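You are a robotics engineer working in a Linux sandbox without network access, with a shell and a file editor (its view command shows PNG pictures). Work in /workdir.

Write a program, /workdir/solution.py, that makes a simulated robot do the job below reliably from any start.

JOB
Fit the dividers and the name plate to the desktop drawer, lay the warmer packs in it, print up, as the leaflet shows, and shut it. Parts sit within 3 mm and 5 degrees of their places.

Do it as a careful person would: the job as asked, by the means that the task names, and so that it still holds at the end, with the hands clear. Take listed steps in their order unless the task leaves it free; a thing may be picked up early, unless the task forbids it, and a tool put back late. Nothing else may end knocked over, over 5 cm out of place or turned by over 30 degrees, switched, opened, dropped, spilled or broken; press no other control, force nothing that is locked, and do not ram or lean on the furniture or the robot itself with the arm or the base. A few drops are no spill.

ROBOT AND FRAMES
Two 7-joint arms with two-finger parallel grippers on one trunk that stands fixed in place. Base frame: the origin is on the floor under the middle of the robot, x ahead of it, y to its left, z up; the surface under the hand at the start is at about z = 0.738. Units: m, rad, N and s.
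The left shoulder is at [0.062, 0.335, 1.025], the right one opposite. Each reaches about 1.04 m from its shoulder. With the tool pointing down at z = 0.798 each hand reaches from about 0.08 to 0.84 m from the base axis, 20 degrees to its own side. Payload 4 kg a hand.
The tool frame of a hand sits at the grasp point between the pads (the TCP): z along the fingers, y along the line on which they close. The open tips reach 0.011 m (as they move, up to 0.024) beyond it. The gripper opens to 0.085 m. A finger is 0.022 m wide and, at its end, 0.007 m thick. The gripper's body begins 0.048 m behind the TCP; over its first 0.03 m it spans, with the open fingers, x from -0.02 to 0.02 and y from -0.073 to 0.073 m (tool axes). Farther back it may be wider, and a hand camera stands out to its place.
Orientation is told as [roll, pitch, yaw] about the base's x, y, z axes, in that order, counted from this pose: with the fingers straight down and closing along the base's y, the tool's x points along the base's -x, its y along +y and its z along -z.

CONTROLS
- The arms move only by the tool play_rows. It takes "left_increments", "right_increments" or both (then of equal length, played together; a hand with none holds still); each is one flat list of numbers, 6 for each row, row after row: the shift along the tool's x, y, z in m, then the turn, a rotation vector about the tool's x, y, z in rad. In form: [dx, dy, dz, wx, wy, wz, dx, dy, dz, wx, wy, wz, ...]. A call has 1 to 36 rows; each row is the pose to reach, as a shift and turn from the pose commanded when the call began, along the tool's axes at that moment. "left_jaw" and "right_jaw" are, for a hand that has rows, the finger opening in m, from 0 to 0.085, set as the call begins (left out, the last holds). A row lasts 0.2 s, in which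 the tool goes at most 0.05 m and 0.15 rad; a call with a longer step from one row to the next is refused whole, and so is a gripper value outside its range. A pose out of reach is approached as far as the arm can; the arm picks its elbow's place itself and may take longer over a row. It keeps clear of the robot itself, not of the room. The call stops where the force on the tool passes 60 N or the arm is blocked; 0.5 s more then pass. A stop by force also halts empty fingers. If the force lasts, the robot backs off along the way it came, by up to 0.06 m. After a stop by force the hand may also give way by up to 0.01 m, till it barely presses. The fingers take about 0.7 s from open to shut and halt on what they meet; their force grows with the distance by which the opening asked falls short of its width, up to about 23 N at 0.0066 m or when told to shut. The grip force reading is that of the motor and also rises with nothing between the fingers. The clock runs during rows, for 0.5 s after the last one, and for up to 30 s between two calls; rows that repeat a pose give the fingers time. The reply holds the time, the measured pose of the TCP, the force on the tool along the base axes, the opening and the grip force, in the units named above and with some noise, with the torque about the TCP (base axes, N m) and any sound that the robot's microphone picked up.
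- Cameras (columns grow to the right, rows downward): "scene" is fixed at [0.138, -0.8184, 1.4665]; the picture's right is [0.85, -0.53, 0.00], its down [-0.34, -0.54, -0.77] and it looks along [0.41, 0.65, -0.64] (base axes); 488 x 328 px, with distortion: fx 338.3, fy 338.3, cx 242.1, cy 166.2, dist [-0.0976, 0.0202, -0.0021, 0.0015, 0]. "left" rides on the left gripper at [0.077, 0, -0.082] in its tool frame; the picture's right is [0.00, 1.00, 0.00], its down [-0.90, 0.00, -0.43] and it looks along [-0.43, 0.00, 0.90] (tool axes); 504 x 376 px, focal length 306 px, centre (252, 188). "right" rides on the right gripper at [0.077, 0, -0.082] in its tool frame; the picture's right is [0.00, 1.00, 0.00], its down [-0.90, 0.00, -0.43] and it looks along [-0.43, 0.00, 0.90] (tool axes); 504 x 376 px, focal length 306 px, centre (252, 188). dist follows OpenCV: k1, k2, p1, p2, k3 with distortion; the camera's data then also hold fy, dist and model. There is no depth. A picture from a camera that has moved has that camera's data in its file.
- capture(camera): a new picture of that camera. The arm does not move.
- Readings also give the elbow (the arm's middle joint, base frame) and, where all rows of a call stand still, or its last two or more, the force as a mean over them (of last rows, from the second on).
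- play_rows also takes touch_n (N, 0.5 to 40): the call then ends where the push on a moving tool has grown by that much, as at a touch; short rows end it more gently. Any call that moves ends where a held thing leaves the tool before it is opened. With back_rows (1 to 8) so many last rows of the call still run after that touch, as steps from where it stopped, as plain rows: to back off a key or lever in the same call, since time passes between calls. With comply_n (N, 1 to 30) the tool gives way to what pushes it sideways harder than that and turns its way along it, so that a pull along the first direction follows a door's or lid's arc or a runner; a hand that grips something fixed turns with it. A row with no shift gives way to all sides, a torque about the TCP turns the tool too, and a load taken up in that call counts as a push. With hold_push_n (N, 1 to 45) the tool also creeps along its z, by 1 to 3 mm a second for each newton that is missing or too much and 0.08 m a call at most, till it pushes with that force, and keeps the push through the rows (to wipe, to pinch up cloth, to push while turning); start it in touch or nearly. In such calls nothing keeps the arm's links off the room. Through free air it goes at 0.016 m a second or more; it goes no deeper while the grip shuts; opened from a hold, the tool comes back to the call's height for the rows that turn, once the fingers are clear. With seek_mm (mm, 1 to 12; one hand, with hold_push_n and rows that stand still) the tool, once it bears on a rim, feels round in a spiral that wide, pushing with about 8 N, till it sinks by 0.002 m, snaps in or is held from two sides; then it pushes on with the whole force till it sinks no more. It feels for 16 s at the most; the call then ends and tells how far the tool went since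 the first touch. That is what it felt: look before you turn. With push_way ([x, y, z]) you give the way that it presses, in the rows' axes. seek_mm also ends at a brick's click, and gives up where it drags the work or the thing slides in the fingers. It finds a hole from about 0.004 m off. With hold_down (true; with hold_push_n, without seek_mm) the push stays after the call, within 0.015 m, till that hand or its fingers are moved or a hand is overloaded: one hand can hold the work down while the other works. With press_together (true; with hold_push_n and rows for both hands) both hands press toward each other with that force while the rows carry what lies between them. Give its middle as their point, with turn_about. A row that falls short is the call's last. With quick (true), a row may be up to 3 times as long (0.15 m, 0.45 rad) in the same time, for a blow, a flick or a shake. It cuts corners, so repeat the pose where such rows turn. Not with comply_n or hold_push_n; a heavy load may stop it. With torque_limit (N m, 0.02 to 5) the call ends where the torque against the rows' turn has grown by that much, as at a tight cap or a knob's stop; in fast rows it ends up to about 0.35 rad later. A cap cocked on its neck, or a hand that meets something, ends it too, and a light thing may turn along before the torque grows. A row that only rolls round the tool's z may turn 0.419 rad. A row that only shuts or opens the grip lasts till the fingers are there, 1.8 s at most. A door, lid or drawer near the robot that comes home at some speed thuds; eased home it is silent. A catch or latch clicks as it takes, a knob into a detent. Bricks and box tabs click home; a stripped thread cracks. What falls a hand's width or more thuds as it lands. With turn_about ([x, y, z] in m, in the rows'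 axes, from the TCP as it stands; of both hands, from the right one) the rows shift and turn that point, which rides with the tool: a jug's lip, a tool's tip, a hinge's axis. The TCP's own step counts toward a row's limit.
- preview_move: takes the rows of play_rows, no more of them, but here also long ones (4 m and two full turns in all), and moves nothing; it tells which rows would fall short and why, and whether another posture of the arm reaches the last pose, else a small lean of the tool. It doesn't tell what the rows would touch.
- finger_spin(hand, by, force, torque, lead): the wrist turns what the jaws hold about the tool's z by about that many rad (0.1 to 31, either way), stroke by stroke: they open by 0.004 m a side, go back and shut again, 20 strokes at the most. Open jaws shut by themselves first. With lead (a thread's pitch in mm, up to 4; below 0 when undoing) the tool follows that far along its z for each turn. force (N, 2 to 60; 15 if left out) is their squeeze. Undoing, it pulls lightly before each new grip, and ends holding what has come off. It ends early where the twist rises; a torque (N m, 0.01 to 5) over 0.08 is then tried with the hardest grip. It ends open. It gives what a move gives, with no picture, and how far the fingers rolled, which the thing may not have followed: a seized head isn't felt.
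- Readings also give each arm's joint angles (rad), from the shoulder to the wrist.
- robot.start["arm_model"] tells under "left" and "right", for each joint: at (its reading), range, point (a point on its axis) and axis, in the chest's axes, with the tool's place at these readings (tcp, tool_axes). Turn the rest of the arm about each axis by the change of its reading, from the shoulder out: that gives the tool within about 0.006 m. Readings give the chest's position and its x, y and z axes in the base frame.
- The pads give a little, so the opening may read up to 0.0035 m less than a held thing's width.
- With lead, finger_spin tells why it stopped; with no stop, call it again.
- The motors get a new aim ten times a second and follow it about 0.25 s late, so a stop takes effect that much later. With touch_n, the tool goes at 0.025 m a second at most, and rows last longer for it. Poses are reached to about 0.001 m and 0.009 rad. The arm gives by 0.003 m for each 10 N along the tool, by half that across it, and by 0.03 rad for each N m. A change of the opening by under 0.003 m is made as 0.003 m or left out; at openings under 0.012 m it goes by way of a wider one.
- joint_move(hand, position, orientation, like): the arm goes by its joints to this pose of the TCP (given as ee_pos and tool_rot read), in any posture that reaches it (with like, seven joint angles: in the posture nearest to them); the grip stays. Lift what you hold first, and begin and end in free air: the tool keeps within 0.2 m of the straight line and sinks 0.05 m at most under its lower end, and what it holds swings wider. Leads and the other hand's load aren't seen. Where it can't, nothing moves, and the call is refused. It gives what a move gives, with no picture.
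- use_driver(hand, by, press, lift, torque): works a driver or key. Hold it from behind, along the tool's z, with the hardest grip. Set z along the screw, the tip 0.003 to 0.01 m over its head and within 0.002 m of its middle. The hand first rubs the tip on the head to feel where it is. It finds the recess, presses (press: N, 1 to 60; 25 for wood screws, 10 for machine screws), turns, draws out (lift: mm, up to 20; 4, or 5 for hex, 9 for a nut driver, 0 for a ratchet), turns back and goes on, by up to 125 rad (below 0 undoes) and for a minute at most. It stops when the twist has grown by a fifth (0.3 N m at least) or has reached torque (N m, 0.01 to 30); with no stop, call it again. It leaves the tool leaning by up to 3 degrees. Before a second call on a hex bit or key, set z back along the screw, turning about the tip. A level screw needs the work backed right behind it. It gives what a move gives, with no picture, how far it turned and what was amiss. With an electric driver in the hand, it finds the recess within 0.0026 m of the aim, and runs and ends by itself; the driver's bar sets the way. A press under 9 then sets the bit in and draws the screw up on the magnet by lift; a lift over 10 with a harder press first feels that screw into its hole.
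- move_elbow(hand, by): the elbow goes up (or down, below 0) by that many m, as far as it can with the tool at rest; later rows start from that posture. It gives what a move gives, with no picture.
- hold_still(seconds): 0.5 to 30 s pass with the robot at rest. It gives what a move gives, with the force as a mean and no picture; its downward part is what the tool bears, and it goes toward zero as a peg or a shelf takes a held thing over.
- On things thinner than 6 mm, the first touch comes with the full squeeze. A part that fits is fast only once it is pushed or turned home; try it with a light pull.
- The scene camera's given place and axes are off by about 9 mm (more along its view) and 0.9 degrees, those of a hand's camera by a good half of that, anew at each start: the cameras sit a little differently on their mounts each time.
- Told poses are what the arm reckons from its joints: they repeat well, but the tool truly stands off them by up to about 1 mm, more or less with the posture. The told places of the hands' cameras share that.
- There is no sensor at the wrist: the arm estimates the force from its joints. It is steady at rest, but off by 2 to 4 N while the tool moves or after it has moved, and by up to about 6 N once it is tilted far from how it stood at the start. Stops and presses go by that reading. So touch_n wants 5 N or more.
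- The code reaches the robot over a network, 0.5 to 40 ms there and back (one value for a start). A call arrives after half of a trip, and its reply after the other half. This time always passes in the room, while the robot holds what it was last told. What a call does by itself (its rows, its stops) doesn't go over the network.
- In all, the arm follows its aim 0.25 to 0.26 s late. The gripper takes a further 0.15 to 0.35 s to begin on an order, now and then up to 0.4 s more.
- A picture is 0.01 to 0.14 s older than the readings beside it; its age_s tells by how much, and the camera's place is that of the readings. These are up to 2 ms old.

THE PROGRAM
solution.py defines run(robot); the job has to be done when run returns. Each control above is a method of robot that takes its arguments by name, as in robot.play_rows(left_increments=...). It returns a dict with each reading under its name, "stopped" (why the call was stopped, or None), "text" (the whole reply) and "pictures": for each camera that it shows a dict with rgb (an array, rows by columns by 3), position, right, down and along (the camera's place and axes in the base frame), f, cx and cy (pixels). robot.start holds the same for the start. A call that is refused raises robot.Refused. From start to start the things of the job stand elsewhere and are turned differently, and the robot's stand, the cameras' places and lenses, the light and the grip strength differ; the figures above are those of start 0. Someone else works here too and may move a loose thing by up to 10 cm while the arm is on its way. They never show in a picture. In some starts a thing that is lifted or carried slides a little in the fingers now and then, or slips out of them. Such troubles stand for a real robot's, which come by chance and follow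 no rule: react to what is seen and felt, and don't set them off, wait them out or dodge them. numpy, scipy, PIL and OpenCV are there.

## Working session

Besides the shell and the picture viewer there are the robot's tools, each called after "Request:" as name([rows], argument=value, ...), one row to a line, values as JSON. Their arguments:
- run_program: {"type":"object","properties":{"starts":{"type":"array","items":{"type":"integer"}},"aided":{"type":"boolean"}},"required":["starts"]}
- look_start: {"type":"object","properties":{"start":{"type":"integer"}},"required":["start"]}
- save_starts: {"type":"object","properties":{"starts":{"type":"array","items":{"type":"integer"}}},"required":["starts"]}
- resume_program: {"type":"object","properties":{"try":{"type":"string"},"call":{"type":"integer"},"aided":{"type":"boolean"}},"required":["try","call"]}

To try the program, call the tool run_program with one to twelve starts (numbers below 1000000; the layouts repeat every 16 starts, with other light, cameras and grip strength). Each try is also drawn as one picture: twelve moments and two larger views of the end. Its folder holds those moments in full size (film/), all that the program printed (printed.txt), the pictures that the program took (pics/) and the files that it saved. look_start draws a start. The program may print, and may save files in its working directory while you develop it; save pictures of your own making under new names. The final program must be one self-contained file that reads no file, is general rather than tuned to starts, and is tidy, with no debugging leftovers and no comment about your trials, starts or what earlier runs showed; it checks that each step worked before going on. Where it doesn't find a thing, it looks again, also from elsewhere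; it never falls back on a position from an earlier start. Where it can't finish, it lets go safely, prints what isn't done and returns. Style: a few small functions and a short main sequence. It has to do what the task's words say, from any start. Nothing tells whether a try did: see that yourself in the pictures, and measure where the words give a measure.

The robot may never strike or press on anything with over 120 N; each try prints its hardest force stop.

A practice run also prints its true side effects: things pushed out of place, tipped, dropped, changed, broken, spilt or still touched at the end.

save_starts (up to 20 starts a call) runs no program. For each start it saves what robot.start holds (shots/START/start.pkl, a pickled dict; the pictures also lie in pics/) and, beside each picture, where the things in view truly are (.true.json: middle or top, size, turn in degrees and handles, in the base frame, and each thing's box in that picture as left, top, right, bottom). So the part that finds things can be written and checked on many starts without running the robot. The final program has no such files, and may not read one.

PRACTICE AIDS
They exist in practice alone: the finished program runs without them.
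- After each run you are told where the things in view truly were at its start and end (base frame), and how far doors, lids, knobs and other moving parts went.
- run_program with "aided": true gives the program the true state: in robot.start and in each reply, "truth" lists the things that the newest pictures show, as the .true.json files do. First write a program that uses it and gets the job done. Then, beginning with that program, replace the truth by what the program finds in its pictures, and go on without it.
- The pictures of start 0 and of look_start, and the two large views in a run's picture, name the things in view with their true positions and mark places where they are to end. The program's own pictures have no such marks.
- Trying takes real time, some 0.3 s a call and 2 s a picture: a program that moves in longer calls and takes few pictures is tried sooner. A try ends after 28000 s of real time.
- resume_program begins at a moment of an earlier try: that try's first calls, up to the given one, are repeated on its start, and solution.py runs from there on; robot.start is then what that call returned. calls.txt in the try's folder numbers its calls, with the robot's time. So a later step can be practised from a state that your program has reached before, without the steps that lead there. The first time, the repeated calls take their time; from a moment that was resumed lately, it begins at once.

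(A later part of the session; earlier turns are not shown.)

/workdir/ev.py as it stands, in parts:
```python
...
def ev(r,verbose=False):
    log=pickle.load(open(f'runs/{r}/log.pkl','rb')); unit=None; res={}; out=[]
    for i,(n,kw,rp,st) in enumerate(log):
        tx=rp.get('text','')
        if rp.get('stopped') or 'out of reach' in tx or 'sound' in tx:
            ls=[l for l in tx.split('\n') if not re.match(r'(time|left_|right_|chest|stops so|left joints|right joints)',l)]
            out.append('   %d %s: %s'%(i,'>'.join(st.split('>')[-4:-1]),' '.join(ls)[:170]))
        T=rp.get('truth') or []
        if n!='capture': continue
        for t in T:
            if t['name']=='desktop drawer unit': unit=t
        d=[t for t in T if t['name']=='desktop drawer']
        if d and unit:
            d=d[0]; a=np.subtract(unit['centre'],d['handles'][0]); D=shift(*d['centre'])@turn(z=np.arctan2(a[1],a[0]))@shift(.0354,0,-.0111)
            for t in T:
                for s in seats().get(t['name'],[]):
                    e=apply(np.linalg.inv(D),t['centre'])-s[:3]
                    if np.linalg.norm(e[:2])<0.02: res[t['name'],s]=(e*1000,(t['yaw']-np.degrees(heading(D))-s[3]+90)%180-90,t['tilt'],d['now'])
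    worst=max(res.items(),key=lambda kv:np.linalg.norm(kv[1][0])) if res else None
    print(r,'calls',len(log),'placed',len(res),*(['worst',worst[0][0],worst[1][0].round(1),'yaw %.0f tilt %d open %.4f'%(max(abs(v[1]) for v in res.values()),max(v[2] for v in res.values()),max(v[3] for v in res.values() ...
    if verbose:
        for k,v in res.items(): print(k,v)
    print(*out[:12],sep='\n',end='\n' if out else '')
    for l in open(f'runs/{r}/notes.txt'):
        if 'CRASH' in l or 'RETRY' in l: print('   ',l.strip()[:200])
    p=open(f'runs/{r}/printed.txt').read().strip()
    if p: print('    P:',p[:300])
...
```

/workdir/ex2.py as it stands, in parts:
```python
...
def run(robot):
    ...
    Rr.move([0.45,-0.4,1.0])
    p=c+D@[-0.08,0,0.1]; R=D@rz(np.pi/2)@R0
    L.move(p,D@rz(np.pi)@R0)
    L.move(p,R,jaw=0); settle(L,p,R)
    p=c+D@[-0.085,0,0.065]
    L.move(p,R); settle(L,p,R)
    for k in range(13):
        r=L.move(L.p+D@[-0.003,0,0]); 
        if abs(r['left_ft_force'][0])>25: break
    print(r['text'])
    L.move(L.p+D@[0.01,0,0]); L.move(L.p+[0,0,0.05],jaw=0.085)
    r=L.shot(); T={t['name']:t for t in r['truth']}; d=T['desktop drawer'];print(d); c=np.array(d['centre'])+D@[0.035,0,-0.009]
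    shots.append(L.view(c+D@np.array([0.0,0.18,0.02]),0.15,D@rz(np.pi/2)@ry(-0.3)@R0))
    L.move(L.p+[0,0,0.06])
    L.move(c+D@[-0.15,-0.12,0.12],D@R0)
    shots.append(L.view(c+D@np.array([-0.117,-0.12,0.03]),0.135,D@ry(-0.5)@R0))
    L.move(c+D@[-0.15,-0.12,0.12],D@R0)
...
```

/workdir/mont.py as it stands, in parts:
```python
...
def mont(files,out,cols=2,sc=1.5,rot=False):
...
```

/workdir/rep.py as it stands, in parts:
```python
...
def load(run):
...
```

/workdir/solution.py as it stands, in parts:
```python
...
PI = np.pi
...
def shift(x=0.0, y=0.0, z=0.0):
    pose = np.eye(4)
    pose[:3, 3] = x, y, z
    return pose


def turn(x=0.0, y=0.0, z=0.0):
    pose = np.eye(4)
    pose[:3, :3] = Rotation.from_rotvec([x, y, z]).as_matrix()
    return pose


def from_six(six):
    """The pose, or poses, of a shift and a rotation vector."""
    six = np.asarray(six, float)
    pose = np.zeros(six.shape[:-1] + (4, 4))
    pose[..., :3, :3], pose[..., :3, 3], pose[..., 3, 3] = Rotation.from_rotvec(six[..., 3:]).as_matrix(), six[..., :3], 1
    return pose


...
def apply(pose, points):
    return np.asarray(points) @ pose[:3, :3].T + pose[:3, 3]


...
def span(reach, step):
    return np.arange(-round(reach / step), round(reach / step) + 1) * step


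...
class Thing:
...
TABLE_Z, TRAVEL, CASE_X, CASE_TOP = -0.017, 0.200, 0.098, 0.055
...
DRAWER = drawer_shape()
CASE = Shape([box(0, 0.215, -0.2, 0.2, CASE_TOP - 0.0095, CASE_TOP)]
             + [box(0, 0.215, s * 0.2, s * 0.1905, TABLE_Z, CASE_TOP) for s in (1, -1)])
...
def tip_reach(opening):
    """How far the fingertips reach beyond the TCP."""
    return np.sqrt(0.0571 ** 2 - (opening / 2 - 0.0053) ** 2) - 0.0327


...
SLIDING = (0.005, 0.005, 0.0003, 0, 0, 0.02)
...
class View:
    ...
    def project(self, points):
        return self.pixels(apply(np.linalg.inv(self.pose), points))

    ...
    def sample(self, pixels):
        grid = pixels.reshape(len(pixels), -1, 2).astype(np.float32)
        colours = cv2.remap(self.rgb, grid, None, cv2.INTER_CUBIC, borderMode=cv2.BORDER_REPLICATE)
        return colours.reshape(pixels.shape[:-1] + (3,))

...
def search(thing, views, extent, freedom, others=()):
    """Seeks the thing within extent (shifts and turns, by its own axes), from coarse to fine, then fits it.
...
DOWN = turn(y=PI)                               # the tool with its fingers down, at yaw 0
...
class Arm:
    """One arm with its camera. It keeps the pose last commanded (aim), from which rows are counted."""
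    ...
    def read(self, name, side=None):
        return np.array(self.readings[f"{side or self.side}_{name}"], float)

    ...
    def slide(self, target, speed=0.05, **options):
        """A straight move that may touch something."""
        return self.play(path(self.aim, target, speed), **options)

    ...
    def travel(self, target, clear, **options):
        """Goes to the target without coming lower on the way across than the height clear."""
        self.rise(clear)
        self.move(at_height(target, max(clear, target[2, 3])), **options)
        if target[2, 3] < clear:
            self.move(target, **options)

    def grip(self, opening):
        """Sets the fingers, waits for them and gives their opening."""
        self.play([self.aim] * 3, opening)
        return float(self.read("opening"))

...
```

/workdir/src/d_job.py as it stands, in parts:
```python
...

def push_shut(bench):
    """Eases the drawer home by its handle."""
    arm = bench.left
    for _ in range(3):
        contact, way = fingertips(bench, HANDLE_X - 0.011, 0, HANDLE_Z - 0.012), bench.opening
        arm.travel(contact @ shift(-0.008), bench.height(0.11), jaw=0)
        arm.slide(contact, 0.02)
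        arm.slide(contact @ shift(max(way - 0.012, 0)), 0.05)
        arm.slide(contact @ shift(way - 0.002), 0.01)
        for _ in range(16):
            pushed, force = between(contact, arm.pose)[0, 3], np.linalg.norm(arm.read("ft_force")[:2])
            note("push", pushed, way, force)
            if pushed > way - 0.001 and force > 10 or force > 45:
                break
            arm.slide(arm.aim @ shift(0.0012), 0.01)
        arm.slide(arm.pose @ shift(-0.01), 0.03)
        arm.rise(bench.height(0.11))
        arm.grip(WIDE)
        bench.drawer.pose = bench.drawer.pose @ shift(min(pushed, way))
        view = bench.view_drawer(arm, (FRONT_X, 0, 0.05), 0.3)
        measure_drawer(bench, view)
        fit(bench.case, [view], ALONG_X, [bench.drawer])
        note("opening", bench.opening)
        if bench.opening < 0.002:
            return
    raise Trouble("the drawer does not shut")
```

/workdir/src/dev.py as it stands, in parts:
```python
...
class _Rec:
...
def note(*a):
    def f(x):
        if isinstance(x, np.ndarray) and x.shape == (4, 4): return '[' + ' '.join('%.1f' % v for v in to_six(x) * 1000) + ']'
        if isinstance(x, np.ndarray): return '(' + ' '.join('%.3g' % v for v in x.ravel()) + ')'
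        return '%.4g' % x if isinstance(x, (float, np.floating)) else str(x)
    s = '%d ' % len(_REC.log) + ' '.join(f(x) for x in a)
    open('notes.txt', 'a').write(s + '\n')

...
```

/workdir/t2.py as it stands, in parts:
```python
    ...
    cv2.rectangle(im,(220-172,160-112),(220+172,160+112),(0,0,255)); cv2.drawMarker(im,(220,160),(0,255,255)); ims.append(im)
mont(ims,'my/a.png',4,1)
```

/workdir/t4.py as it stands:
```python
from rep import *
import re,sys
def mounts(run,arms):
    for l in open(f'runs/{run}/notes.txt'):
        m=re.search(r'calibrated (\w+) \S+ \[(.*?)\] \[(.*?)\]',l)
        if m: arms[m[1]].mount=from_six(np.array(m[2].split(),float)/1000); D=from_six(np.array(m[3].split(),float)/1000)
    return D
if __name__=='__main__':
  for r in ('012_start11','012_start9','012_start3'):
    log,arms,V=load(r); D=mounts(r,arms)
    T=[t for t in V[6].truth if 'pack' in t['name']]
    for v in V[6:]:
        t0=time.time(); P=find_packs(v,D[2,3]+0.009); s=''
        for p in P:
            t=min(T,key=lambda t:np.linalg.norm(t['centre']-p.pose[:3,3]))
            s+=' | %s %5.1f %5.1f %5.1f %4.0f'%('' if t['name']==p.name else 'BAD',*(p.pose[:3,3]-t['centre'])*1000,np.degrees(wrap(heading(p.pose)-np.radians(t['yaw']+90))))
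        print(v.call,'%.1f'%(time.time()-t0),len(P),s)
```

Request:
run_program(starts=[0,1,2,3,4,5,6,8], aided=true)

```text
start 0: the program ran to its end; ended at 529 s after 360 calls; force stops 1, the hardest at 63 N; side effects: divider is still touched; divider is still touched; picture: runs/014_start0/film.png
truly, at the start (base frame, m): long divider middle [0.632, 0.156, 0.76], turned -13.0 degrees; short divider middle [0.562, 0.209, 0.76], turned -13.0 degrees; short divider middle [0.57, 0.243, 0.76], turned -13.0 degrees; short divider middle [0.578, 0.277, 0.76], turned -13.0 degrees; name plate middle [0.721, 0.228, 0.762], turned -103.0 degrees; foot warmer pack middle [0.4, -0.358, 0.754], turned -101.0 degrees; foot warmer pack middle [0.469, -0.465, 0.754], turned -102.0 degrees; foot warmer pack middle [0.559, -0.486, 0.754], turned 79.0 degrees; foot warmer pack middle [0.669, -0.422, 0.754], turned -100.0 degrees; hand warmer pack middle [0.38, -0.443, 0.754], turned -108.0 degrees; hand warmer pack middle [0.49, -0.379, 0.754], turned 74.0 degrees; hand warmer pack middle [0.579, -0.401, 0.754], turned -107.0 degrees; hand warmer pack middle [0.648, -0.508, 0.754], turned -106.0 degrees; warmer tray middle [0.524, -0.433, 0.743], turned -104.0 degrees; desktop drawer middle [0.512, -0.102, 0.766], slid to 0.1948 (shut 0.0, open 0.2); divider tray middle [0.646, 0.215, 0.747], turned -103.0 degrees
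truly, at the end (base frame, m): long divider middle [0.542, -0.108, 0.769], turned -101.0 degrees; short divider middle [0.561, -0.02, 0.769], turned -11.0 degrees; short divider middle [0.543, -0.108, 0.769], turned -11.0 degrees; short divider middle [0.524, -0.196, 0.769], turned -11.0 degrees; foot warmer pack middle [0.563, -0.251, 0.764], turned -101.0 degrees; foot warmer pack middle [0.58, -0.162, 0.764], turned -101.0 degrees; foot warmer pack middle [0.598, -0.073, 0.764], turned 79.0 degrees; foot warmer pack middle [0.616, 0.016, 0.764], turned -101.0 degrees; hand warmer pack middle [0.486, -0.142, 0.761], turned -101.0 degrees; hand warmer pack middle [0.49, -0.379, 0.754], turned 74.0 degrees; hand warmer pack middle [0.504, -0.054, 0.761], turned -101.0 degrees; hand warmer pack middle [0.521, 0.035, 0.761], turned -101.0 degrees; desktop drawer middle [0.507, -0.101, 0.762], slid to 0.1992 (shut 0.0, open 0.2); desktop drawer unit middle [0.743, -0.149, 0.777], turned -101.0 degrees; divider tray middle [0.645, 0.213, 0.747], turned -103.0 degrees; warmer tray middle [0.524, -0.433, 0.743], turned -104.0 degrees
truly, parts that move: desktop drawer slides from 0 (shut) to 200 (open) mm: 194.8 at the start, 194.8 to 200 on the way, 199.2 at the end

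start 1: the program ran to its end; ended at 378 s after 246 calls; force stops 1, the hardest at 61 N; side effects: divider is still touched; divider is still touched; picture: runs/014_start1/film.png
truly, at the start (base frame, m): long divider middle [0.7, 0.279, 0.758], turned -6.0 degrees; short divider middle [0.624, 0.322, 0.758], turned -6.0 degrees; short divider middle [0.627, 0.356, 0.758], turned -6.0 degrees; short divider middle [0.631, 0.391, 0.758], turned -6.0 degrees; name plate middle [0.779, 0.362, 0.76], turned -96.0 degrees; foot warmer pack middle [0.442, -0.261, 0.752], turned -96.0 degrees; foot warmer pack middle [0.52, -0.362, 0.752], turned -97.0 degrees; foot warmer pack middle [0.611, -0.375, 0.752], turned 84.0 degrees; foot warmer pack middle [0.715, -0.302, 0.752], turned -95.0 degrees; hand warmer pack middle [0.429, -0.348, 0.752], turned -103.0 degrees; hand warmer pack middle [0.533, -0.275, 0.752], turned 79.0 degrees; hand warmer pack middle [0.624, -0.288, 0.752], turned -102.0 degrees; hand warmer pack middle [0.702, -0.389, 0.752], turned -101.0 degrees; desktop drawer middle [0.545, 0.007, 0.763], slid to 0.1899 (shut 0.0, open 0.2); warmer tray middle [0.572, -0.325, 0.741], turned -99.0 degrees
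truly, at the end (base frame, m): long divider middle [0.573, 0.003, 0.768], turned -99.0 degrees; short divider middle [0.587, 0.092, 0.768], turned -9.0 degrees; short divider middle [0.574, 0.003, 0.768], turned -9.0 degrees; short divider middle [0.56, -0.085, 0.768], turned -9.0 degrees; foot warmer pack middle [0.442, -0.261, 0.752], turned -96.0 degrees; foot warmer pack middle [0.615, -0.048, 0.762], turned -98.0 degrees; foot warmer pack middle [0.629, 0.041, 0.762], turned 81.0 degrees; foot warmer pack middle [0.642, 0.131, 0.762], turned -98.0 degrees; hand warmer pack middle [0.429, -0.348, 0.752], turned -103.0 degrees; hand warmer pack middle [0.533, -0.275, 0.752], turned 79.0 degrees; hand warmer pack middle [0.624, -0.288, 0.752], turned -102.0 degrees; hand warmer pack middle [0.702, -0.389, 0.752], turned -101.0 degrees; desktop drawer middle [0.538, 0.008, 0.762], slid to 0.1965 (shut 0.0, open 0.2); desktop drawer unit middle [0.773, -0.026, 0.772], turned -99.0 degrees; warmer tray middle [0.572, -0.325, 0.741], turned -99.0 degrees; divider tray middle [0.706, 0.341, 0.745], turned -96.0 degrees
truly, parts that move: desktop drawer slides from 0 (shut) to 200 (open) mm: 189.9 at the start, 189.9 to 200 on the way, 196.5 at the end

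start 2: the program ran to its end; ended at 599 s after 393 calls; force stops 0; side effects: none; picture: runs/014_start2/film.png
truly, at the start (base frame, m): long divider middle [0.598, 0.297, 0.77], turned 17.0 degrees; short divider middle [0.511, 0.307, 0.77], turned 17.0 degrees; short divider middle [0.501, 0.341, 0.77], turned 17.0 degrees; short divider middle [0.49, 0.374, 0.77], turned 17.0 degrees; name plate middle [0.638, 0.404, 0.772], turned -73.0 degrees; foot warmer pack middle [0.49, -0.309, 0.764], turned -82.0 degrees; foot warmer pack middle [0.588, -0.39, 0.764], turned -83.0 degrees; foot warmer pack middle [0.68, -0.383, 0.764], turned 98.0 degrees; foot warmer pack middle [0.765, -0.288, 0.764], turned -81.0 degrees; hand warmer pack middle [0.497, -0.397, 0.764], turned -89.0 degrees; hand warmer pack middle [0.581, -0.302, 0.764], turned 93.0 degrees; hand warmer pack middle [0.673, -0.295, 0.764], turned -88.0 degrees; hand warmer pack middle [0.772, -0.375, 0.764], turned -87.0 degrees; desktop drawer middle [0.525, -0.009, 0.776], slid to 0.1832 (shut 0.0, open 0.2); warmer tray middle [0.631, -0.342, 0.753], turned -85.0 degrees; divider tray middle [0.58, 0.355, 0.757], turned -73.0 degrees
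truly, at the end (base frame, m): name plate middle [0.64, -0.117, 0.792], turned -84.0 degrees; divider tray middle [0.58, 0.355, 0.757], turned -73.0 degrees; warmer tray middle [0.631, -0.342, 0.753], turned -85.0 degrees
truly, parts that move: desktop drawer slides from 0 (shut) to 200 (open) mm: 183.2 at the start, 0 to 200 on the way, 0 at the end

start 3: the program ran to its end; ended at 371 s after 245 calls; force stops 0; side effects: divider is still touched; picture: runs/014_start3/film.png
truly, at the start (base frame, m): long divider middle [0.566, 0.344, 0.767], turned -5.0 degrees; short divider middle [0.49, 0.387, 0.767], turned -5.0 degrees; short divider middle [0.493, 0.421, 0.767], turned -5.0 degrees; short divider middle [0.497, 0.456, 0.767], turned -5.0 degrees; name plate middle [0.645, 0.427, 0.769], turned -95.0 degrees; foot warmer pack middle [0.447, -0.261, 0.761], turned -82.0 degrees; foot warmer pack middle [0.546, -0.341, 0.761], turned -83.0 degrees; foot warmer pack middle [0.638, -0.333, 0.761], turned 98.0 degrees; foot warmer pack middle [0.722, -0.238, 0.761], turned -81.0 degrees; hand warmer pack middle [0.443, -0.336, 0.761], turned -83.0 degrees; hand warmer pack middle [0.539, -0.253, 0.761], turned 93.0 degrees; hand warmer pack middle [0.63, -0.246, 0.761], turned -88.0 degrees; hand warmer pack middle [0.73, -0.326, 0.761], turned -87.0 degrees; desktop drawer middle [0.5, 0.043, 0.772], slid to 0.1779 (shut 0.0, open 0.2); divider tray middle [0.572, 0.404, 0.754], turned -95.0 degrees; warmer tray middle [0.588, -0.293, 0.75], turned -85.0 degrees
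truly, at the end (base frame, m): long divider middle [0.519, 0.044, 0.778], turned -86.0 degrees; short divider middle [0.513, 0.134, 0.778], turned 4.0 degrees; short divider middle [0.519, 0.044, 0.778], turned 4.0 degrees; short divider middle [0.524, -0.046, 0.778], turned 4.0 degrees; name plate middle [0.645, 0.427, 0.769], turned -95.0 degrees; foot warmer pack middle [0.447, -0.261, 0.761], turned -82.0 degrees; foot warmer pack middle [0.569, 0.002, 0.772], turned -87.0 degrees; foot warmer pack middle [0.564, 0.092, 0.772], turned 94.0 degrees; hand warmer pack middle [0.443, -0.336, 0.761], turned -83.0 degrees; hand warmer pack middle [0.539, -0.253, 0.761], turned 93.0 degrees; hand warmer pack middle [0.63, -0.246, 0.761], turned -88.0 degrees; hand warmer pack middle [0.73, -0.326, 0.761], turned -87.0 degrees; desktop drawer middle [0.483, 0.041, 0.772], slid to 0.1957 (shut 0.0, open 0.2); desktop drawer unit middle [0.719, 0.056, 0.781], turned -86.0 degrees; divider tray middle [0.572, 0.404, 0.754], turned -95.0 degrees; warmer tray middle [0.588, -0.293, 0.75], turned -85.0 degrees
truly, parts that move: desktop drawer slides from 0 (shut) to 200 (open) mm: 177.9 at the start, 177.9 to 200 on the way, 195.7 at the end

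start 4: the program ran to its end; ended at 491 s after 323 calls; force stops 0; side effects: none; picture: runs/014_start4/film.png
truly, at the start (base frame, m): long divider middle [0.541, 0.336, 0.761], turned 17.0 degrees; short divider middle [0.454, 0.347, 0.761], turned 17.0 degrees; short divider middle [0.444, 0.38, 0.761], turned 17.0 degrees; short divider middle [0.434, 0.414, 0.761], turned 17.0 degrees; name plate middle [0.583, 0.442, 0.763], turned -73.0 degrees; foot warmer pack middle [0.508, -0.24, 0.755], turned -71.0 degrees; foot warmer pack middle [0.62, -0.299, 0.755], turned -72.0 degrees; foot warmer pack middle [0.709, -0.274, 0.755], turned 109.0 degrees; foot warmer pack middle [0.773, -0.165, 0.755], turned -70.0 degrees; hand warmer pack middle [0.532, -0.324, 0.755], turned -78.0 degrees; hand warmer pack middle [0.596, -0.215, 0.755], turned 104.0 degrees; hand warmer pack middle [0.685, -0.19, 0.755], turned -77.0 degrees; hand warmer pack middle [0.797, -0.249, 0.755], turned -76.0 degrees; desktop drawer middle [0.486, 0.057, 0.767], slid to 0.2 (shut 0.0, open 0.2); desktop drawer unit middle [0.719, 0.117, 0.775], turned -76.0 degrees; divider tray middle [0.524, 0.393, 0.748], turned -73.0 degrees
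truly, at the end (base frame, m): long divider middle [0.523, 0.067, 0.772], turned -76.0 degrees; short divider middle [0.501, 0.155, 0.778], turned 14.0 degrees; short divider middle [0.523, 0.068, 0.786], turned 14.0 degrees; short divider middle [0.545, -0.02, 0.772], turned 14.0 degrees; name plate middle [0.583, 0.442, 0.763], turned -73.0 degrees; foot warmer pack middle [0.6, -0.051, 0.766], turned -76.0 degrees; foot warmer pack middle [0.578, 0.036, 0.766], turned -75.0 degrees; foot warmer pack middle [0.556, 0.124, 0.766], turned 104.0 degrees; foot warmer pack middle [0.533, 0.212, 0.766], turned -76.0 degrees; hand warmer pack middle [0.538, -0.319, 0.755], turned -86.0 degrees; hand warmer pack middle [0.484, 0.013, 0.766], turned 105.0 degrees; hand warmer pack middle [0.462, 0.099, 0.766], turned -75.0 degrees; hand warmer pack middle [0.439, 0.187, 0.766], turned -76.0 degrees; desktop drawer middle [0.489, 0.058, 0.767], slid to 0.1969 (shut 0.0, open 0.2); warmer tray middle [0.653, -0.245, 0.744], turned -74.0 degrees; divider tray middle [0.524, 0.393, 0.748], turned -73.0 degrees
truly, parts that move: desktop drawer slides from 0 (shut) to 200 (open) mm: 200 at the start, 195.7 to 200 on the way, 196.9 at the end

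start 5: the program ran to its end; ended at 395 s after 261 calls; force stops 0; side effects: none; picture: runs/014_start5/film.png
truly, at the start (base frame, m): long divider middle [0.538, 0.266, 0.759], turned -3.0 degrees; short divider middle [0.461, 0.306, 0.759], turned -3.0 degrees; short divider middle [0.463, 0.341, 0.759], turned -3.0 degrees; short divider middle [0.465, 0.376, 0.759], turned -3.0 degrees; name plate middle [0.614, 0.352, 0.761], turned -93.0 degrees; foot warmer pack middle [0.453, -0.324, 0.753], turned -84.0 degrees; foot warmer pack middle [0.55, -0.407, 0.753], turned -85.0 degrees; foot warmer pack middle [0.642, -0.401, 0.753], turned 96.0 degrees; foot warmer pack middle [0.729, -0.308, 0.753], turned -83.0 degrees; hand warmer pack middle [0.458, -0.412, 0.753], turned -91.0 degrees; hand warmer pack middle [0.545, -0.319, 0.753], turned 91.0 degrees; hand warmer pack middle [0.637, -0.313, 0.753], turned -90.0 degrees; hand warmer pack middle [0.734, -0.396, 0.753], turned -89.0 degrees; desktop drawer middle [0.507, -0.04, 0.765], slid to 0.1817 (shut 0.0, open 0.2); warmer tray middle [0.593, -0.36, 0.742], turned -87.0 degrees; desktop drawer unit middle [0.729, -0.027, 0.773], turned -87.0 degrees
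truly, at the end (base frame, m): long divider middle [0.524, -0.039, 0.77], turned -87.0 degrees; short divider middle [0.519, 0.051, 0.77], turned 3.0 degrees; short divider middle [0.524, -0.039, 0.77], turned 3.0 degrees; short divider middle [0.53, -0.128, 0.77], turned 3.0 degrees; name plate middle [0.614, 0.352, 0.761], turned -93.0 degrees; foot warmer pack middle [0.58, -0.171, 0.764], turned -87.0 degrees; foot warmer pack middle [0.576, -0.08, 0.764], turned -87.0 degrees; foot warmer pack middle [0.57, 0.009, 0.764], turned 93.0 degrees; hand warmer pack middle [0.458, -0.412, 0.753], turned -91.0 degrees; hand warmer pack middle [0.545, -0.319, 0.753], turned 91.0 degrees; hand warmer pack middle [0.637, -0.313, 0.753], turned -90.0 degrees; hand warmer pack middle [0.684, -0.378, 0.753], turned -88.0 degrees; warmer tray middle [0.593, -0.36, 0.742], turned -87.0 degrees; divider tray middle [0.542, 0.326, 0.746], turned -93.0 degrees; desktop drawer unit middle [0.729, -0.027, 0.773], turned -87.0 degrees; desktop drawer middle [0.488, -0.041, 0.765], slid to 0.2 (shut 0.0, open 0.2)
truly, parts that move: desktop drawer slides from 0 (shut) to 200 (open) mm: 181.7 at the start, 181.7 to 200 on the way, 200 at the end

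start 6: the program ran to its end; ended at 628 s after 404 calls; force stops 0; side effects: none; picture: runs/014_start6/film.png
truly, at the start (base frame, m): long divider middle [0.61, 0.303, 0.76], turned -6.0 degrees; short divider middle [0.534, 0.347, 0.76], turned -6.0 degrees; short divider middle [0.538, 0.381, 0.76], turned -6.0 degrees; short divider middle [0.542, 0.416, 0.76], turned -6.0 degrees; name plate middle [0.689, 0.385, 0.762], turned -96.0 degrees; foot warmer pack middle [0.432, -0.317, 0.754], turned -85.0 degrees; foot warmer pack middle [0.527, -0.402, 0.754], turned -86.0 degrees; foot warmer pack middle [0.619, -0.399, 0.754], turned 95.0 degrees; foot warmer pack middle [0.708, -0.308, 0.754], turned -84.0 degrees; hand warmer pack middle [0.435, -0.405, 0.754], turned -92.0 degrees; hand warmer pack middle [0.524, -0.314, 0.754], turned 90.0 degrees; hand warmer pack middle [0.616, -0.311, 0.754], turned -91.0 degrees; hand warmer pack middle [0.711, -0.396, 0.754], turned -90.0 degrees; desktop drawer middle [0.51, -0.002, 0.765], slid to 0.1795 (shut 0.0, open 0.2); warmer tray middle [0.571, -0.357, 0.743], turned -88.0 degrees; desktop drawer unit middle [0.73, -0.004, 0.774], turned -91.0 degrees
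truly, at the end (base frame, m): name plate middle [0.607, -0.123, 0.782], turned 89.0 degrees; warmer tray middle [0.572, -0.357, 0.743], turned -88.0 degrees; divider tray middle [0.616, 0.363, 0.747], turned -96.0 degrees
truly, parts that move: desktop drawer slides from 0 (shut) to 200 (open) mm: 179.5 at the start, 0 to 200 on the way, 0 at the end

start 8: the program ran to its end; ended at 507 s after 338 calls; force stops 0; side effects: none; picture: runs/014_start8/film.png
truly, at the start (base frame, m): long divider middle [0.576, 0.434, 0.753], turned 10.0 degrees; short divider middle [0.491, 0.454, 0.753], turned 10.0 degrees; short divider middle [0.485, 0.488, 0.753], turned 10.0 degrees; short divider middle [0.479, 0.523, 0.753], turned 10.0 degrees; name plate middle [0.629, 0.535, 0.755], turned -80.0 degrees; foot warmer pack middle [0.531, -0.14, 0.747], turned -76.0 degrees; foot warmer pack middle [0.637, -0.209, 0.747], turned -77.0 degrees; foot warmer pack middle [0.728, -0.192, 0.747], turned 104.0 degrees; foot warmer pack middle [0.802, -0.089, 0.747], turned -75.0 degrees; hand warmer pack middle [0.547, -0.226, 0.747], turned -83.0 degrees; hand warmer pack middle [0.621, -0.123, 0.747], turned 99.0 degrees; hand warmer pack middle [0.712, -0.106, 0.747], turned -82.0 degrees; hand warmer pack middle [0.818, -0.175, 0.747], turned -81.0 degrees; desktop drawer middle [0.543, 0.153, 0.758], slid to 0.1805 (shut 0.0, open 0.2); divider tray middle [0.566, 0.493, 0.74], turned -80.0 degrees; warmer tray middle [0.674, -0.157, 0.736], turned -79.0 degrees
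truly, at the end (base frame, m): long divider middle [0.56, 0.157, 0.764], turned -78.0 degrees; short divider middle [0.541, 0.245, 0.764], turned 12.0 degrees; short divider middle [0.559, 0.156, 0.764], turned 12.0 degrees; short divider middle [0.578, 0.069, 0.764], turned 12.0 degrees; foot warmer pack middle [0.633, 0.034, 0.758], turned -78.0 degrees; foot warmer pack middle [0.616, 0.122, 0.758], turned -79.0 degrees; foot warmer pack middle [0.598, 0.211, 0.758], turned 102.0 degrees; foot warmer pack middle [0.579, 0.3, 0.758], turned -78.0 degrees; hand warmer pack middle [0.521, 0.103, 0.758], turned -78.0 degrees; hand warmer pack middle [0.65, -0.17, 0.747], turned 99.0 degrees; hand warmer pack middle [0.485, 0.28, 0.758], turned -79.0 degrees; warmer tray middle [0.674, -0.157, 0.736], turned -79.0 degrees; desktop drawer middle [0.525, 0.149, 0.758], slid to 0.1993 (shut 0.0, open 0.2); divider tray middle [0.566, 0.493, 0.74], turned -80.0 degrees; desktop drawer unit middle [0.76, 0.198, 0.767], turned -78.0 degrees
truly, parts that move: desktop drawer slides from 0 (shut) to 200 (open) mm: 180.5 at the start, 180.5 to 200 on the way, 199.3 at the end
```

```bash
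cd /workdir && python ev.py
```

```text
014_start0 calls 361 placed 11 worst foot warmer pack [-1.3  1.5  0.1] yaw 0 tilt 2 open 0.1995
   360 lay_pack>take>move: stopped in row 4 (right hand): the force on the tool passed its limit at 63 N (the readings are from after the stop); the commanded pose is now the measured one
    361 CRASH Trouble('the right hand does not get to [ 0.504 -0.054  0.78 ]') run>run>run>lay_pack>take>move 550
014_start1 calls 247 placed 7 worst foot warmer pack [1.3 1.  1.1] yaw 1 tilt 1 open 0.2000
   245 lay_pack>take>move: stopped in row 5 (right hand): the force on the tool passed its limit at 61 N (the readings are from after the stop); the commanded pose is now the measured one
    247 CRASH Trouble('the right hand does not get to [ 0.612 -0.048  0.779]') run>run>run>lay_pack>take>move 550
014_start2 calls 394 placed 13 worst hand warmer pack [4.9 0.1 0.1] yaw 3 tilt 0 open 0.0000
014_start3 calls 246 placed 7 worst foot warmer pack [1.7 0.5 1.1] yaw 1 tilt 0 open 0.2000
   245 lay_pack>take>move: stopped in row 4 (right hand): the arm was blocked (hand on something outside); the commanded pose is now the measured one
    246 CRASH Trouble('the right hand does not get to [0.565 0.003 0.787]') run>run>run>lay_pack>take>move 550
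014_start4 calls 324 placed 11 worst short divider [ 0.   1.3 14.1] yaw 1 tilt 5 open 0.1969
   320 travel>rise>move: stopped in row 5 (right hand): the held thing left the tool; the commanded pose is now the measured one
    324 CRASH Trouble('the hand warmer pack is not where it was') run>run>run>lay_pack>measure_pack 899
014_start5 calls 262 placed 8 worst foot warmer pack [1.8 1.1 0.1] yaw 0 tilt 0 open 0.2000
    262 CRASH Trouble('the hand warmer pack is not where it was') run>run>run>lay_pack>take>locate>measure_pack 899
014_start6 calls 405 placed 13 worst hand warmer pack [5.1 0.4 1.1] yaw 1 tilt 0 open 0.0000
014_start8 calls 339 placed 11 worst foot warmer pack [-1.6  0.9  1.1] yaw 1 tilt 2 open 0.1993
    339 CRASH Trouble('the hand warmer pack is not where it was') run>run>run>lay_pack>take>locate>measure_pack 899
```

```bash
cd /workdir && cat > t3.py <<'E'
from t4 import *
for r in ('013_start7','014_start2','014_start6'):
  log=pickle.load(open(f'runs/{r}/log.pkl','rb')); print(r)
  for i,(n,kw,rp,st) in enumerate(log):
    if 'push_shut' in st:
        T=rp.get('truth') or []
        d=[t for t in T if t['name']=='desktop drawer']
        if d: 
            d=d[0]; print(i,n,rp.get('time'),d['now'],rp.get('left_ft_force'),[round(float(np.subtract(t['centre'],d['centre'])@d['axis']*-1000-35.4),1) for t in T if 'pack' in t['name']])
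E
python t3.py | cut -c1-150; grep -E "in hand|entered|down|SEATED|measure|side|grip" runs/014_start4/notes.txt | head -42
```

```text
013_start7
407 play_rows 608.2 0.1988 [-0.1, -0.1, -0.3] [47.0, 47.1, 47.2, 45.4, -48.9, -48.1, -48.7, -49.6]
408 play_rows 609.8 0.1988 [1.0, -0.7, -0.5] [47.0, 47.1, 47.2, 45.4, -48.9, -48.1, -48.7, -49.6]
409 play_rows 611.1 0.1988 [0.2, 0.6, -0.8] [47.0, 47.1, 47.2, 45.4, -48.9, -48.1, -48.7, -49.6]
410 play_rows 615.8 0.0 [0.1, -0.6, -1.7] [52.0, 51.2, 51.3, 51.5, -45.0, -47.3, -44.8, -44.6]
411 play_rows 617.7 0.0 [0.0, -0.5, -1.1] [52.0, 51.2, 51.3, 51.5, -45.0, -47.3, -44.8, -44.6]
412 play_rows 618.8 0.0 [0.5, -0.9, -0.9] [52.0, 51.2, 51.3, 51.5, -45.0, -47.3, -44.8, -44.6]
413 play_rows 620.0 -0.0 [-1.9, -0.5, -0.4] [52.0, 51.2, 51.3, 51.5, -45.0, -47.3, -44.8, -44.6]
414 play_rows 621.1 -0.0 [-3.8, -0.3, 0.5] [52.0, 51.2, 51.3, 51.5, -45.0, -47.3, -44.8, -44.6]
415 play_rows 622.2 -0.0 [-5.7, 0.0, 1.3] [52.0, 51.2, 51.3, 51.5, -45.0, -47.3, -44.8, -44.6]
416 play_rows 623.3 -0.0 [-9.1, 0.0, 2.7] [52.0, 51.2, 51.3, 51.5, -45.0, -47.3, -44.8, -44.6]
417 play_rows 624.4 -0.0 [-10.7, 0.1, 3.0] [52.0, 51.2, 51.3, 51.5, -45.0, -47.3, -44.8, -44.6]
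418 play_rows 626.0 0.0 [1.7, 0.3, -0.8] [52.0, 51.2, 51.3, 51.5, -45.0, -47.3, -44.8, -44.6]
419 play_rows 627.5 0.0 [1.0, 0.4, -1.6] [52.0, 51.2, 51.3, 51.5, -45.0, -47.3, -44.8, -44.6]
420 play_rows 629.6 0.0 [1.0, 0.3, -1.7] [52.0, 51.2, 51.3, 51.5, -45.0, -47.3, -44.8, -44.6]
421 play_rows 631.5 0.0 [1.7, 0.6, -1.4] [52.0, 51.2, 51.3, 51.5, -45.0, -47.3, -44.8, -44.6]
422 capture None 0.0 None [52.0, 51.2, 51.3, 51.5, -45.0, -47.3, -44.8, -44.6]
014_start2
377 play_rows 572.3 0.2 [-0.9, 1.3, 1.4] [47.9, 48.9, 48.7, 48.7, -48.4, -48.4, -48.5, -48.4]
378 play_rows 573.8 0.2 [-0.4, 1.2, 0.4] [47.9, 48.9, 48.7, 48.7, -48.4, -48.4, -48.5, -48.4]
379 play_rows 575.3 0.1998 [-3.0, 1.8, 1.5] [47.9, 48.9, 48.7, 48.7, -48.4, -47.4, -47.5, -48.4]
380 play_rows 580.0 0.0 [-0.3, 1.4, -0.5] [51.8, 51.8, 52.7, 52.8, -44.3, -45.5, -43.4, -43.3]
381 play_rows 582.1 0.0 [-0.2, 2.5, -0.7] [51.8, 51.8, 52.7, 52.8, -44.3, -45.5, -43.4, -43.3]
382 play_rows 583.2 0.0 [-0.4, 3.3, -1.0] [51.8, 51.8, 52.7, 52.8, -44.3, -45.5, -43.4, -43.3]
383 play_rows 584.3 -0.0 [-2.7, 2.1, -0.6] [51.8, 51.8, 52.7, 52.8, -44.3, -45.5, -43.4, -43.3]
384 play_rows 585.4 -0.0 [-4.5, 2.6, 0.1] [51.8, 51.8, 52.7, 52.8, -44.3, -45.5, -43.4, -43.3]
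385 play_rows 586.5 -0.0 [-6.2, 3.0, 0.7] [51.8, 51.8, 52.7, 52.8, -44.3, -45.5, -43.4, -43.3]
386 play_rows 587.6 -0.0 [-9.2, 3.7, 1.9] [51.8, 51.8, 52.7, 52.8, -44.3, -45.5, -43.4, -43.3]
387 play_rows 588.8 -0.0 [-10.7, 4.0, 2.5] [51.8, 51.8, 52.7, 52.8, -44.3, -45.5, -43.4, -43.3]
388 play_rows 590.3 0.0 [0.3, 2.0, 0.1] [51.8, 51.8, 52.7, 52.8, -44.3, -45.5, -43.4, -43.3]
389 play_rows 591.8 0.0 [-2.0, -0.1, -1.2] [51.8, 51.8, 52.7, 52.8, -44.3, -45.5, -43.4, -43.3]
390 play_rows 593.7 0.0 [-2.0, -0.1, -1.1] [51.8, 51.8, 52.7, 52.8, -44.3, -45.5, -43.4, -43.3]
391 play_rows 595.6 0.0 [-1.4, 2.3, 0.3] [51.8, 51.8, 52.7, 52.8, -44.3, -45.5, -43.4, -43.3]
392 capture None 0.0 None [51.8, 51.8, 52.7, 52.8, -44.3, -45.5, -43.4, -43.3]
014_start6
381 play_rows 592.8 0.1994 [0.1, -0.7, -0.8] [48.0, 49.1, 48.1, 48.2, -48.1, -48.0, -48.9, -47.8]
382 play_rows 594.4 0.1994 [2.8, -0.2, 0.0] [48.0, 49.1, 48.1, 48.2, -48.1, -48.0, -48.9, -47.8]
383 play_rows 595.7 0.1994 [0.3, -0.2, 0.3] [48.0, 49.1, 48.1, 48.2, -48.1, -48.0, -48.9, -47.8]
384 play_rows 600.5 0.01 [0.5, 0.0, -0.4] [49.0, 49.1, 49.1, 49.2, -48.1, -47.0, -47.9, -47.8]
385 play_rows 602.4 0.0 [0.2, -1.4, -1.1] [52.0, 52.1, 52.2, 52.3, -44.0, -43.9, -43.9, -43.8]
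386 play_rows 603.6 -0.0 [-1.1, -2.3, -0.8] [52.0, 52.1, 52.2, 52.3, -44.0, -43.9, -43.9, -43.8]
387 play_rows 604.7 -0.0 [-3.9, -2.1, 0.6] [52.0, 52.1, 52.2, 52.3, -44.0, -43.9, -43.9, -43.8]
388 play_rows 605.9 -0.0 [-5.7, -1.3, 0.4] [52.0, 52.1, 52.2, 52.3, -44.0, -43.9, -43.9, -43.8]
389 play_rows 607.0 -0.0 [-6.9, -1.6, 0.7] [52.0, 52.1, 52.2, 52.3, -44.0, -43.9, -43.9, -43.8]
390 play_rows 608.2 -0.0 [-9.1, -0.5, 1.6] [52.0, 52.1, 52.2, 52.3, -44.0, -43.9, -43.9, -43.8]
391 play_rows 609.3 -0.0 [-10.4, -0.5, 2.2] [52.0, 52.1, 52.2, 52.3, -44.0, -43.9, -43.9, -43.8]
392 play_rows 610.5 -0.0 [-12.9, 0.6, 3.1] [52.0, 52.1, 52.2, 52.3, -44.0, -43.9, -43.9, -43.8]
393 play_rows 611.6 -0.0 [-14.6, 0.6, 3.6] [52.0, 52.1, 52.2, 52.3, -44.0, -43.9, -43.9, -43.8]
394 play_rows 612.8 -0.0 [-17.5, 2.1, 4.8] [52.0, 52.1, 52.2, 52.3, -44.0, -43.9, -43.9, -43.8]
395 play_rows 613.9 -0.0 [-19.1, 2.0, 5.2] [52.0, 52.1, 52.2, 52.3, -44.0, -43.9, -43.9, -43.8]
396 play_rows 615.1 -0.0 [-22.8, 3.2, 6.7] [52.0, 52.1, 52.2, 52.3, -44.0, -43.9, -43.9, -43.8]
397 play_rows 616.2 -0.0 [-23.9, 3.0, 7.1] [52.0, 52.1, 52.2, 52.3, -44.0, -43.9, -43.9, -43.8]
398 play_rows 617.4 -0.0 [-26.3, 4.0, 7.8] [52.0, 52.1, 52.2, 52.3, -44.0, -43.9, -43.9, -43.8]
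399 play_rows 619.3 0.0 [1.3, -0.2, -1.4] [52.0, 52.1, 52.2, 52.3, -44.0, -43.9, -43.9, -43.8]
400 play_rows 620.9 0.0 [-1.1, -0.6, -1.1] [52.0, 52.1, 52.2, 52.3, -44.0, -43.9, -43.9, -43.8]
401 play_rows 623.0 0.0 [-1.0, -0.8, -1.0] [52.0, 52.1, 52.2, 52.3, -44.0, -43.9, -43.9, -43.8]
402 play_rows 625.0 0.0 [1.7, -0.6, -0.8] [52.0, 52.1, 52.2, 52.3, -44.0, -43.9, -43.9, -43.8]
403 capture None 0.0 None [52.0, 52.1, 52.2, 52.3, -44.0, -43.9, -43.9, -43.8]
37 grip 0.0042 (37.2) (0.6 1.1 1.2)
43 measure drawer left 0.7438 [-0.1 0.0 0.2 0.0 0.0 0.7]
44 side 0.8794 [0.1 -0.2 -0.7 -0.6 -3.4 -0.9]
44 in hand 0.9086 [-1.1 -0.1 0.6 12.6 4.8 2.6]
47 side 0.8843 [0.1 -0.1 -0.7 -0.6 -3.1 -0.8]
47 entered 0.8874 [0.1 0.1 0.0 0.0 1.1 -0.0] [0.2 -0.1 19.9 3.6 3.9 0.8] (0.7 1.4 1.9)
48 down [0.2 0.1 0.7 3.6 -0.2 -1.2] (-0.1 -0.2 2.3)
52 side 0.6325 [2.3 -0.8 0.7 -4.4 -11.4 -9.0]
52 SEATED long divider 0.9324 [-1.9 3.9 -4.7 1.4 -14.8 -1.6]
64 grip 0.0042 (37.4) (0.8 0.3 1.4)
70 measure drawer left 0.7909 [3.6 -0.6 0.1 0.0 0.0 -1.8]
71 side 0.8846 [0.3 0.7 -0.5 -1.7 -3.7 0.7]
71 in hand 0.9344 [-0.4 -0.3 1.0 6.6 0.4 1.7]
74 side 0.9033 [0.3 0.7 -0.4 -1.5 -3.3 0.2]
74 entered 0.8678 [-0.1 0.0 0.2 -0.0 1.0 -0.0] [-0.2 0.3 20.5 2.6 3.3 0.1] (-0.1 1 0.1)
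75 down [0.9 -0.0 0.6 3.6 -1.6 0.1] (0 -0.2 4.7)
79 side 0.8809 [0.4 0.7 -0.4 -1.6 -3.4 0.1]
79 SEATED short divider 0.9401 [0.3 -0.1 0.8 8.3 2.6 0.5]
93 grip 0.0042 (36.7) (0 0.6 1)
99 measure drawer left 0.8559 [-0.1 0.4 0.1 0.0 0.0 -1.0]
100 side 0.82 [0.3 0.0 -0.9 -0.9 -3.5 1.3]
100 in hand 0.9261 [-0.6 -0.0 0.9 7.4 -3.2 0.5]
103 side 0.8674 [0.3 0.1 -1.1 -0.5 -2.8 1.6]
103 entered 0.8793 [-0.2 0.1 0.0 0.0 2.9 -0.0] [-0.5 -0.1 20.6 -0.6 1.8 2.0] (-0.4 0.1 1.4)
104 down [0.0 -0.4 1.3 -0.6 -1.2 2.0] (-0.6 1.4 5.3)
108 side 0.8456 [0.3 0.1 -1.1 -0.5 -3.1 1.4]
108 SEATED short divider 0.9397 [0.1 -0.4 0.9 6.9 3.4 2.7]
120 grip 0.0042 (37.4) (-0.8 0.8 0.7)
126 measure drawer left 0.875 [-0.5 -0.2 -0.1 0.0 0.0 2.7]
127 side 0.8204 [0.5 -0.0 -0.4 -0.7 -3.3 -2.8]
127 in hand 0.9455 [-1.4 -0.0 0.2 6.1 -4.0 2.4]
130 side 0.8389 [0.5 -0.1 -0.2 -0.8 -2.7 -2.7]
130 entered 0.8914 [-0.2 0.1 -0.1 0.0 2.8 -0.0] [-0.3 0.3 19.8 1.1 0.9 1.1] (-2.4 -0.8 0.8)
131 down [0.5 -0.0 0.8 1.1 -1.9 1.1] (-0.3 0.4 3.3)
135 side 0.8348 [1.1 -0.1 -0.2 -1.1 -2.8 -2.6]
135 SEATED short divider 0.9402 [-0.3 -0.4 0.7 3.3 -0.8 1.9]
151 grip 0.0559 (32.1) (0.8 0.9 1.4)
156 pack in hand [-0.8 -0.7 -3.7 5.0 10.0 0.8]
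158 pack down [0.7 0.2 1.3 -2.0 -1.9 -4.5] (0.8 -0.4 2.1)
176 grip 0.0559 (32.3) (-0.5 -0.1 1.2)
181 pack in hand [0.8 1.0 -0.4 -3.8 -16.3 -0.4]
183 pack down [-0.3 0.2 1.2 -3.8 2.7 -1.9] (0.9 -0.4 -0.4)
```

```bash
cd /workdir && cat > t3.py <<'E'
from t4 import *
log=pickle.load(open(f'runs/014_start4/log.pkl','rb')); last=None
for i,(n,kw,rp,st) in enumerate(log):
    z=[t['centre'][2] for t in rp.get('truth') or [] if t['name']=='short divider']
    if i>135 and z!=last: print(i,st,z,rp.get('right_opening'),rp.get('right_ft_force'),rp.get('right_ee_pos'))
    last=z
r='013_start7'
log,arms,V=load(r); mounts(r,arms)
def rect(v,pose,xs,ys,f):
    g=np.stack(np.meshgrid(xs,ys),-1); P=f(g)
    im=np.clip((v.sample(v.project(apply(pose,P)))[:,:,::-1].clip(0)/200)**0.5*255,0,255).astype(np.uint8).copy()
    for k in range(0,im.shape[1],50): im[:8,k]=(0,255,255)
    for k in range(0,im.shape[0],50): im[k,:8]=(0,255,255)
    return im
ims=[]
D=from_six(np.array([566.0,118.9,758.7,0,0,104])/1000)
for v,x in [(V[-1],0.2)]+[(v,0) for v in V if v.call in (28,30)]:
    T=Thing('d',DRAWER,D@shift(x)); print(search(T,[v],(0.005,0.005,0,0,0,0),SLIDING,[Thing('c',CASE,D@shift(CASE_X))]))
    ims.append(rect(v,T.pose,span(0.06,0.0002),-0.125+span(0.025,0.0002),lambda g:np.dstack([g[...,1],g[...,0],np.full(g.shape[:2],0.018)])))
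mont(ims,'my/a.png',2,1)
E
python t3.py; sed -n 178,184p runs/013_start7/calls.txt | cut -c1-100
cat > ex7.py <<'E'
def run(robot):
    rd=dict(robot.start); R=Arm.__new__(Arm); R.robot,R.side,R.readings=robot,'right',rd; R.aim=R.pose
    D=from_six(np.array([566.6,118.9,759,0,0,102.2])/1000)
    for y,pitch in ((-0.045,0),(-0.045,0.45)):
      at=lambda z:D@shift(-0.04,y,z+0.011*np.sin(pitch))@turn(y=-pitch)@turn(z=PI)@DOWN@shift(z=-tip_reach(0.058))
      R.travel(at(0.05),0.9,jaw=0.05)
      for z in (0.029,0.026,0.022,0.018,0.014,0.010,0.006):
        R.slide(at(z)); note(pitch,z,R.grip(0.085),R.read('ft_force'),R.read('grasp_force')); R.grip(0.05)
E
cat src/[a-d]_*.py ex7.py src/dev.py > solution.py
```

```text
184 run>run>run>lay_pack>slide>play [0.78, 0.772, 0.772] 0.06 [0.3, 0.6, -0.6] [0.5559, 0.124, 0.8419]
208 run>run>run>lay_pack>grip>play [0.772, 0.772, 0.772] 0.0597 [1.1, -2.3, 0.8] [0.5791, 0.0356, 0.7814]
209 run>run>run>lay_pack>slide>play [0.772, 0.777, 0.772] 0.06 [0.4, -0.5, 0.8] [0.5785, 0.037, 0.8412]
232 run>run>run>lay_pack>slide>play [0.772, 0.772, 0.772] 0.0559 [0.6, -0.6, 0.6] [0.6012, -0.0502, 0.7884]
234 run>run>run>lay_pack>slide>play [0.772, 0.772, 0.778] 0.06 [1.4, 0.6, 0.0] [0.6018, -0.0501, 0.8475]
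275 run>run>run>lay_pack>slide>play [0.772, 0.772, 0.772] 0.0559 [2.0, -0.4, 2.6] [0.4613, 0.0995, 0.7823]
277 run>run>run>lay_pack>slide>play [0.778, 0.772, 0.772] 0.06 [0.6, -0.3, -0.4] [0.462, 0.0997, 0.8414]
302 run>run>run>lay_pack>slide>play [0.778, 0.786, 0.772] 0.06 [0.3, -1.0, -0.5] [0.484, 0.0124, 0.8419]
0.8723404255319149
0.8668046928916494
0.81421647819063
178 266.1 s play_rows
179 270.8 s play_rows
180 270.8 s capture
181 274.0 s play_rows
182 275.4 s play_rows
183 275.4 s capture
184 277.1 s play_rows
```

Request:
resume_program(try="013_start7", call=179)

```text
start 7: the program ran to its end; ended at 346 s after 47 calls; force stops 1, the hardest at 60 N; side effects: none; picture: runs/015_start7/film.png
truly, at the start (base frame, m): long divider middle [0.586, 0.401, 0.764], turned 11.0 degrees; short divider middle [0.501, 0.42, 0.764], turned 11.0 degrees; short divider middle [0.495, 0.455, 0.764], turned 11.0 degrees; short divider middle [0.489, 0.489, 0.764], turned 11.0 degrees; name plate middle [0.639, 0.502, 0.766], turned -79.0 degrees; foot warmer pack middle [0.504, -0.173, 0.758], turned -82.0 degrees; foot warmer pack middle [0.604, -0.251, 0.758], turned -83.0 degrees; foot warmer pack middle [0.696, -0.243, 0.758], turned 98.0 degrees; foot warmer pack middle [0.779, -0.146, 0.758], turned -81.0 degrees; hand warmer pack middle [0.513, -0.26, 0.758], turned -89.0 degrees; hand warmer pack middle [0.596, -0.164, 0.758], turned 93.0 degrees; hand warmer pack middle [0.687, -0.155, 0.758], turned -88.0 degrees; hand warmer pack middle [0.787, -0.234, 0.758], turned -87.0 degrees; desktop drawer middle [0.555, 0.117, 0.77], slid to 0.1763 (shut 0.0, open 0.2); divider tray middle [0.575, 0.459, 0.751], turned -79.0 degrees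; desktop drawer unit middle [0.771, 0.139, 0.778], turned -84.0 degrees
truly, at the end (base frame, m): long divider middle [0.566, 0.119, 0.775], turned -84.0 degrees; short divider middle [0.558, 0.208, 0.775], turned 6.0 degrees; short divider middle [0.566, 0.118, 0.775], turned 6.0 degrees; short divider middle [0.575, 0.029, 0.776], turned 6.0 degrees; name plate middle [0.639, 0.502, 0.766], turned -79.0 degrees; foot warmer pack middle [0.696, -0.243, 0.758], turned 98.0 degrees; foot warmer pack middle [0.779, -0.146, 0.758], turned -81.0 degrees; hand warmer pack middle [0.687, -0.155, 0.758], turned -88.0 degrees; hand warmer pack middle [0.787, -0.234, 0.758], turned -87.0 degrees; desktop drawer middle [0.531, 0.115, 0.77], slid to 0.2 (shut 0.0, open 0.2); desktop drawer unit middle [0.771, 0.139, 0.778], turned -84.0 degrees; warmer tray middle [0.646, -0.203, 0.747], turned -85.0 degrees; divider tray middle [0.575, 0.459, 0.751], turned -79.0 degrees
truly, parts that move: desktop drawer slides from 0 (shut) to 200 (open) mm: 176.3 at the start, 176.3 to 200 on the way, 200 at the end
```

```bash
cd /workdir && d=$(ls -d runs/* | tail -1); echo $d; cat $d/notes.txt | cut -c1-170
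```

```text
runs/015_start7
5 0 0.029 0.0851 (-0.9 -1 0.5) (0.1)
8 0 0.026 0.0851 (-1.1 -0.6 0.4) (0.1)
11 0 0.022 0.0855 (0 -1.2 3.3) (0.8)
14 0 0.018 0.0868 (-1 0.9 4.7) (0.1)
17 0 0.014 0.0868 (-0.8 -0.2 3.8) (0.4)
20 0 0.01 0.0881 (-0.4 -0.4 3) (0.1)
23 0 0.006 0.0881 (-1.4 -0.4 3.6) (0)
29 0.45 0.029 0.0851 (-0.3 1 2.6) (0.1)
32 0.45 0.026 0.0861 (0.4 0.3 0.7) (0.2)
35 0.45 0.022 0.0855 (-0.3 -0.2 0) (0.1)
38 0.45 0.018 0.0865 (-1.3 -0.3 3.2) (0)
41 0.45 0.014 0.0874 (-0.7 0.5 4.7) (0.4)
44 0.45 0.01 0.0881 (2.1 -0.9 4.3) (0.1)
47 0.45 0.006 0.0881 (2.2 -0.3 2.8) (0)
```

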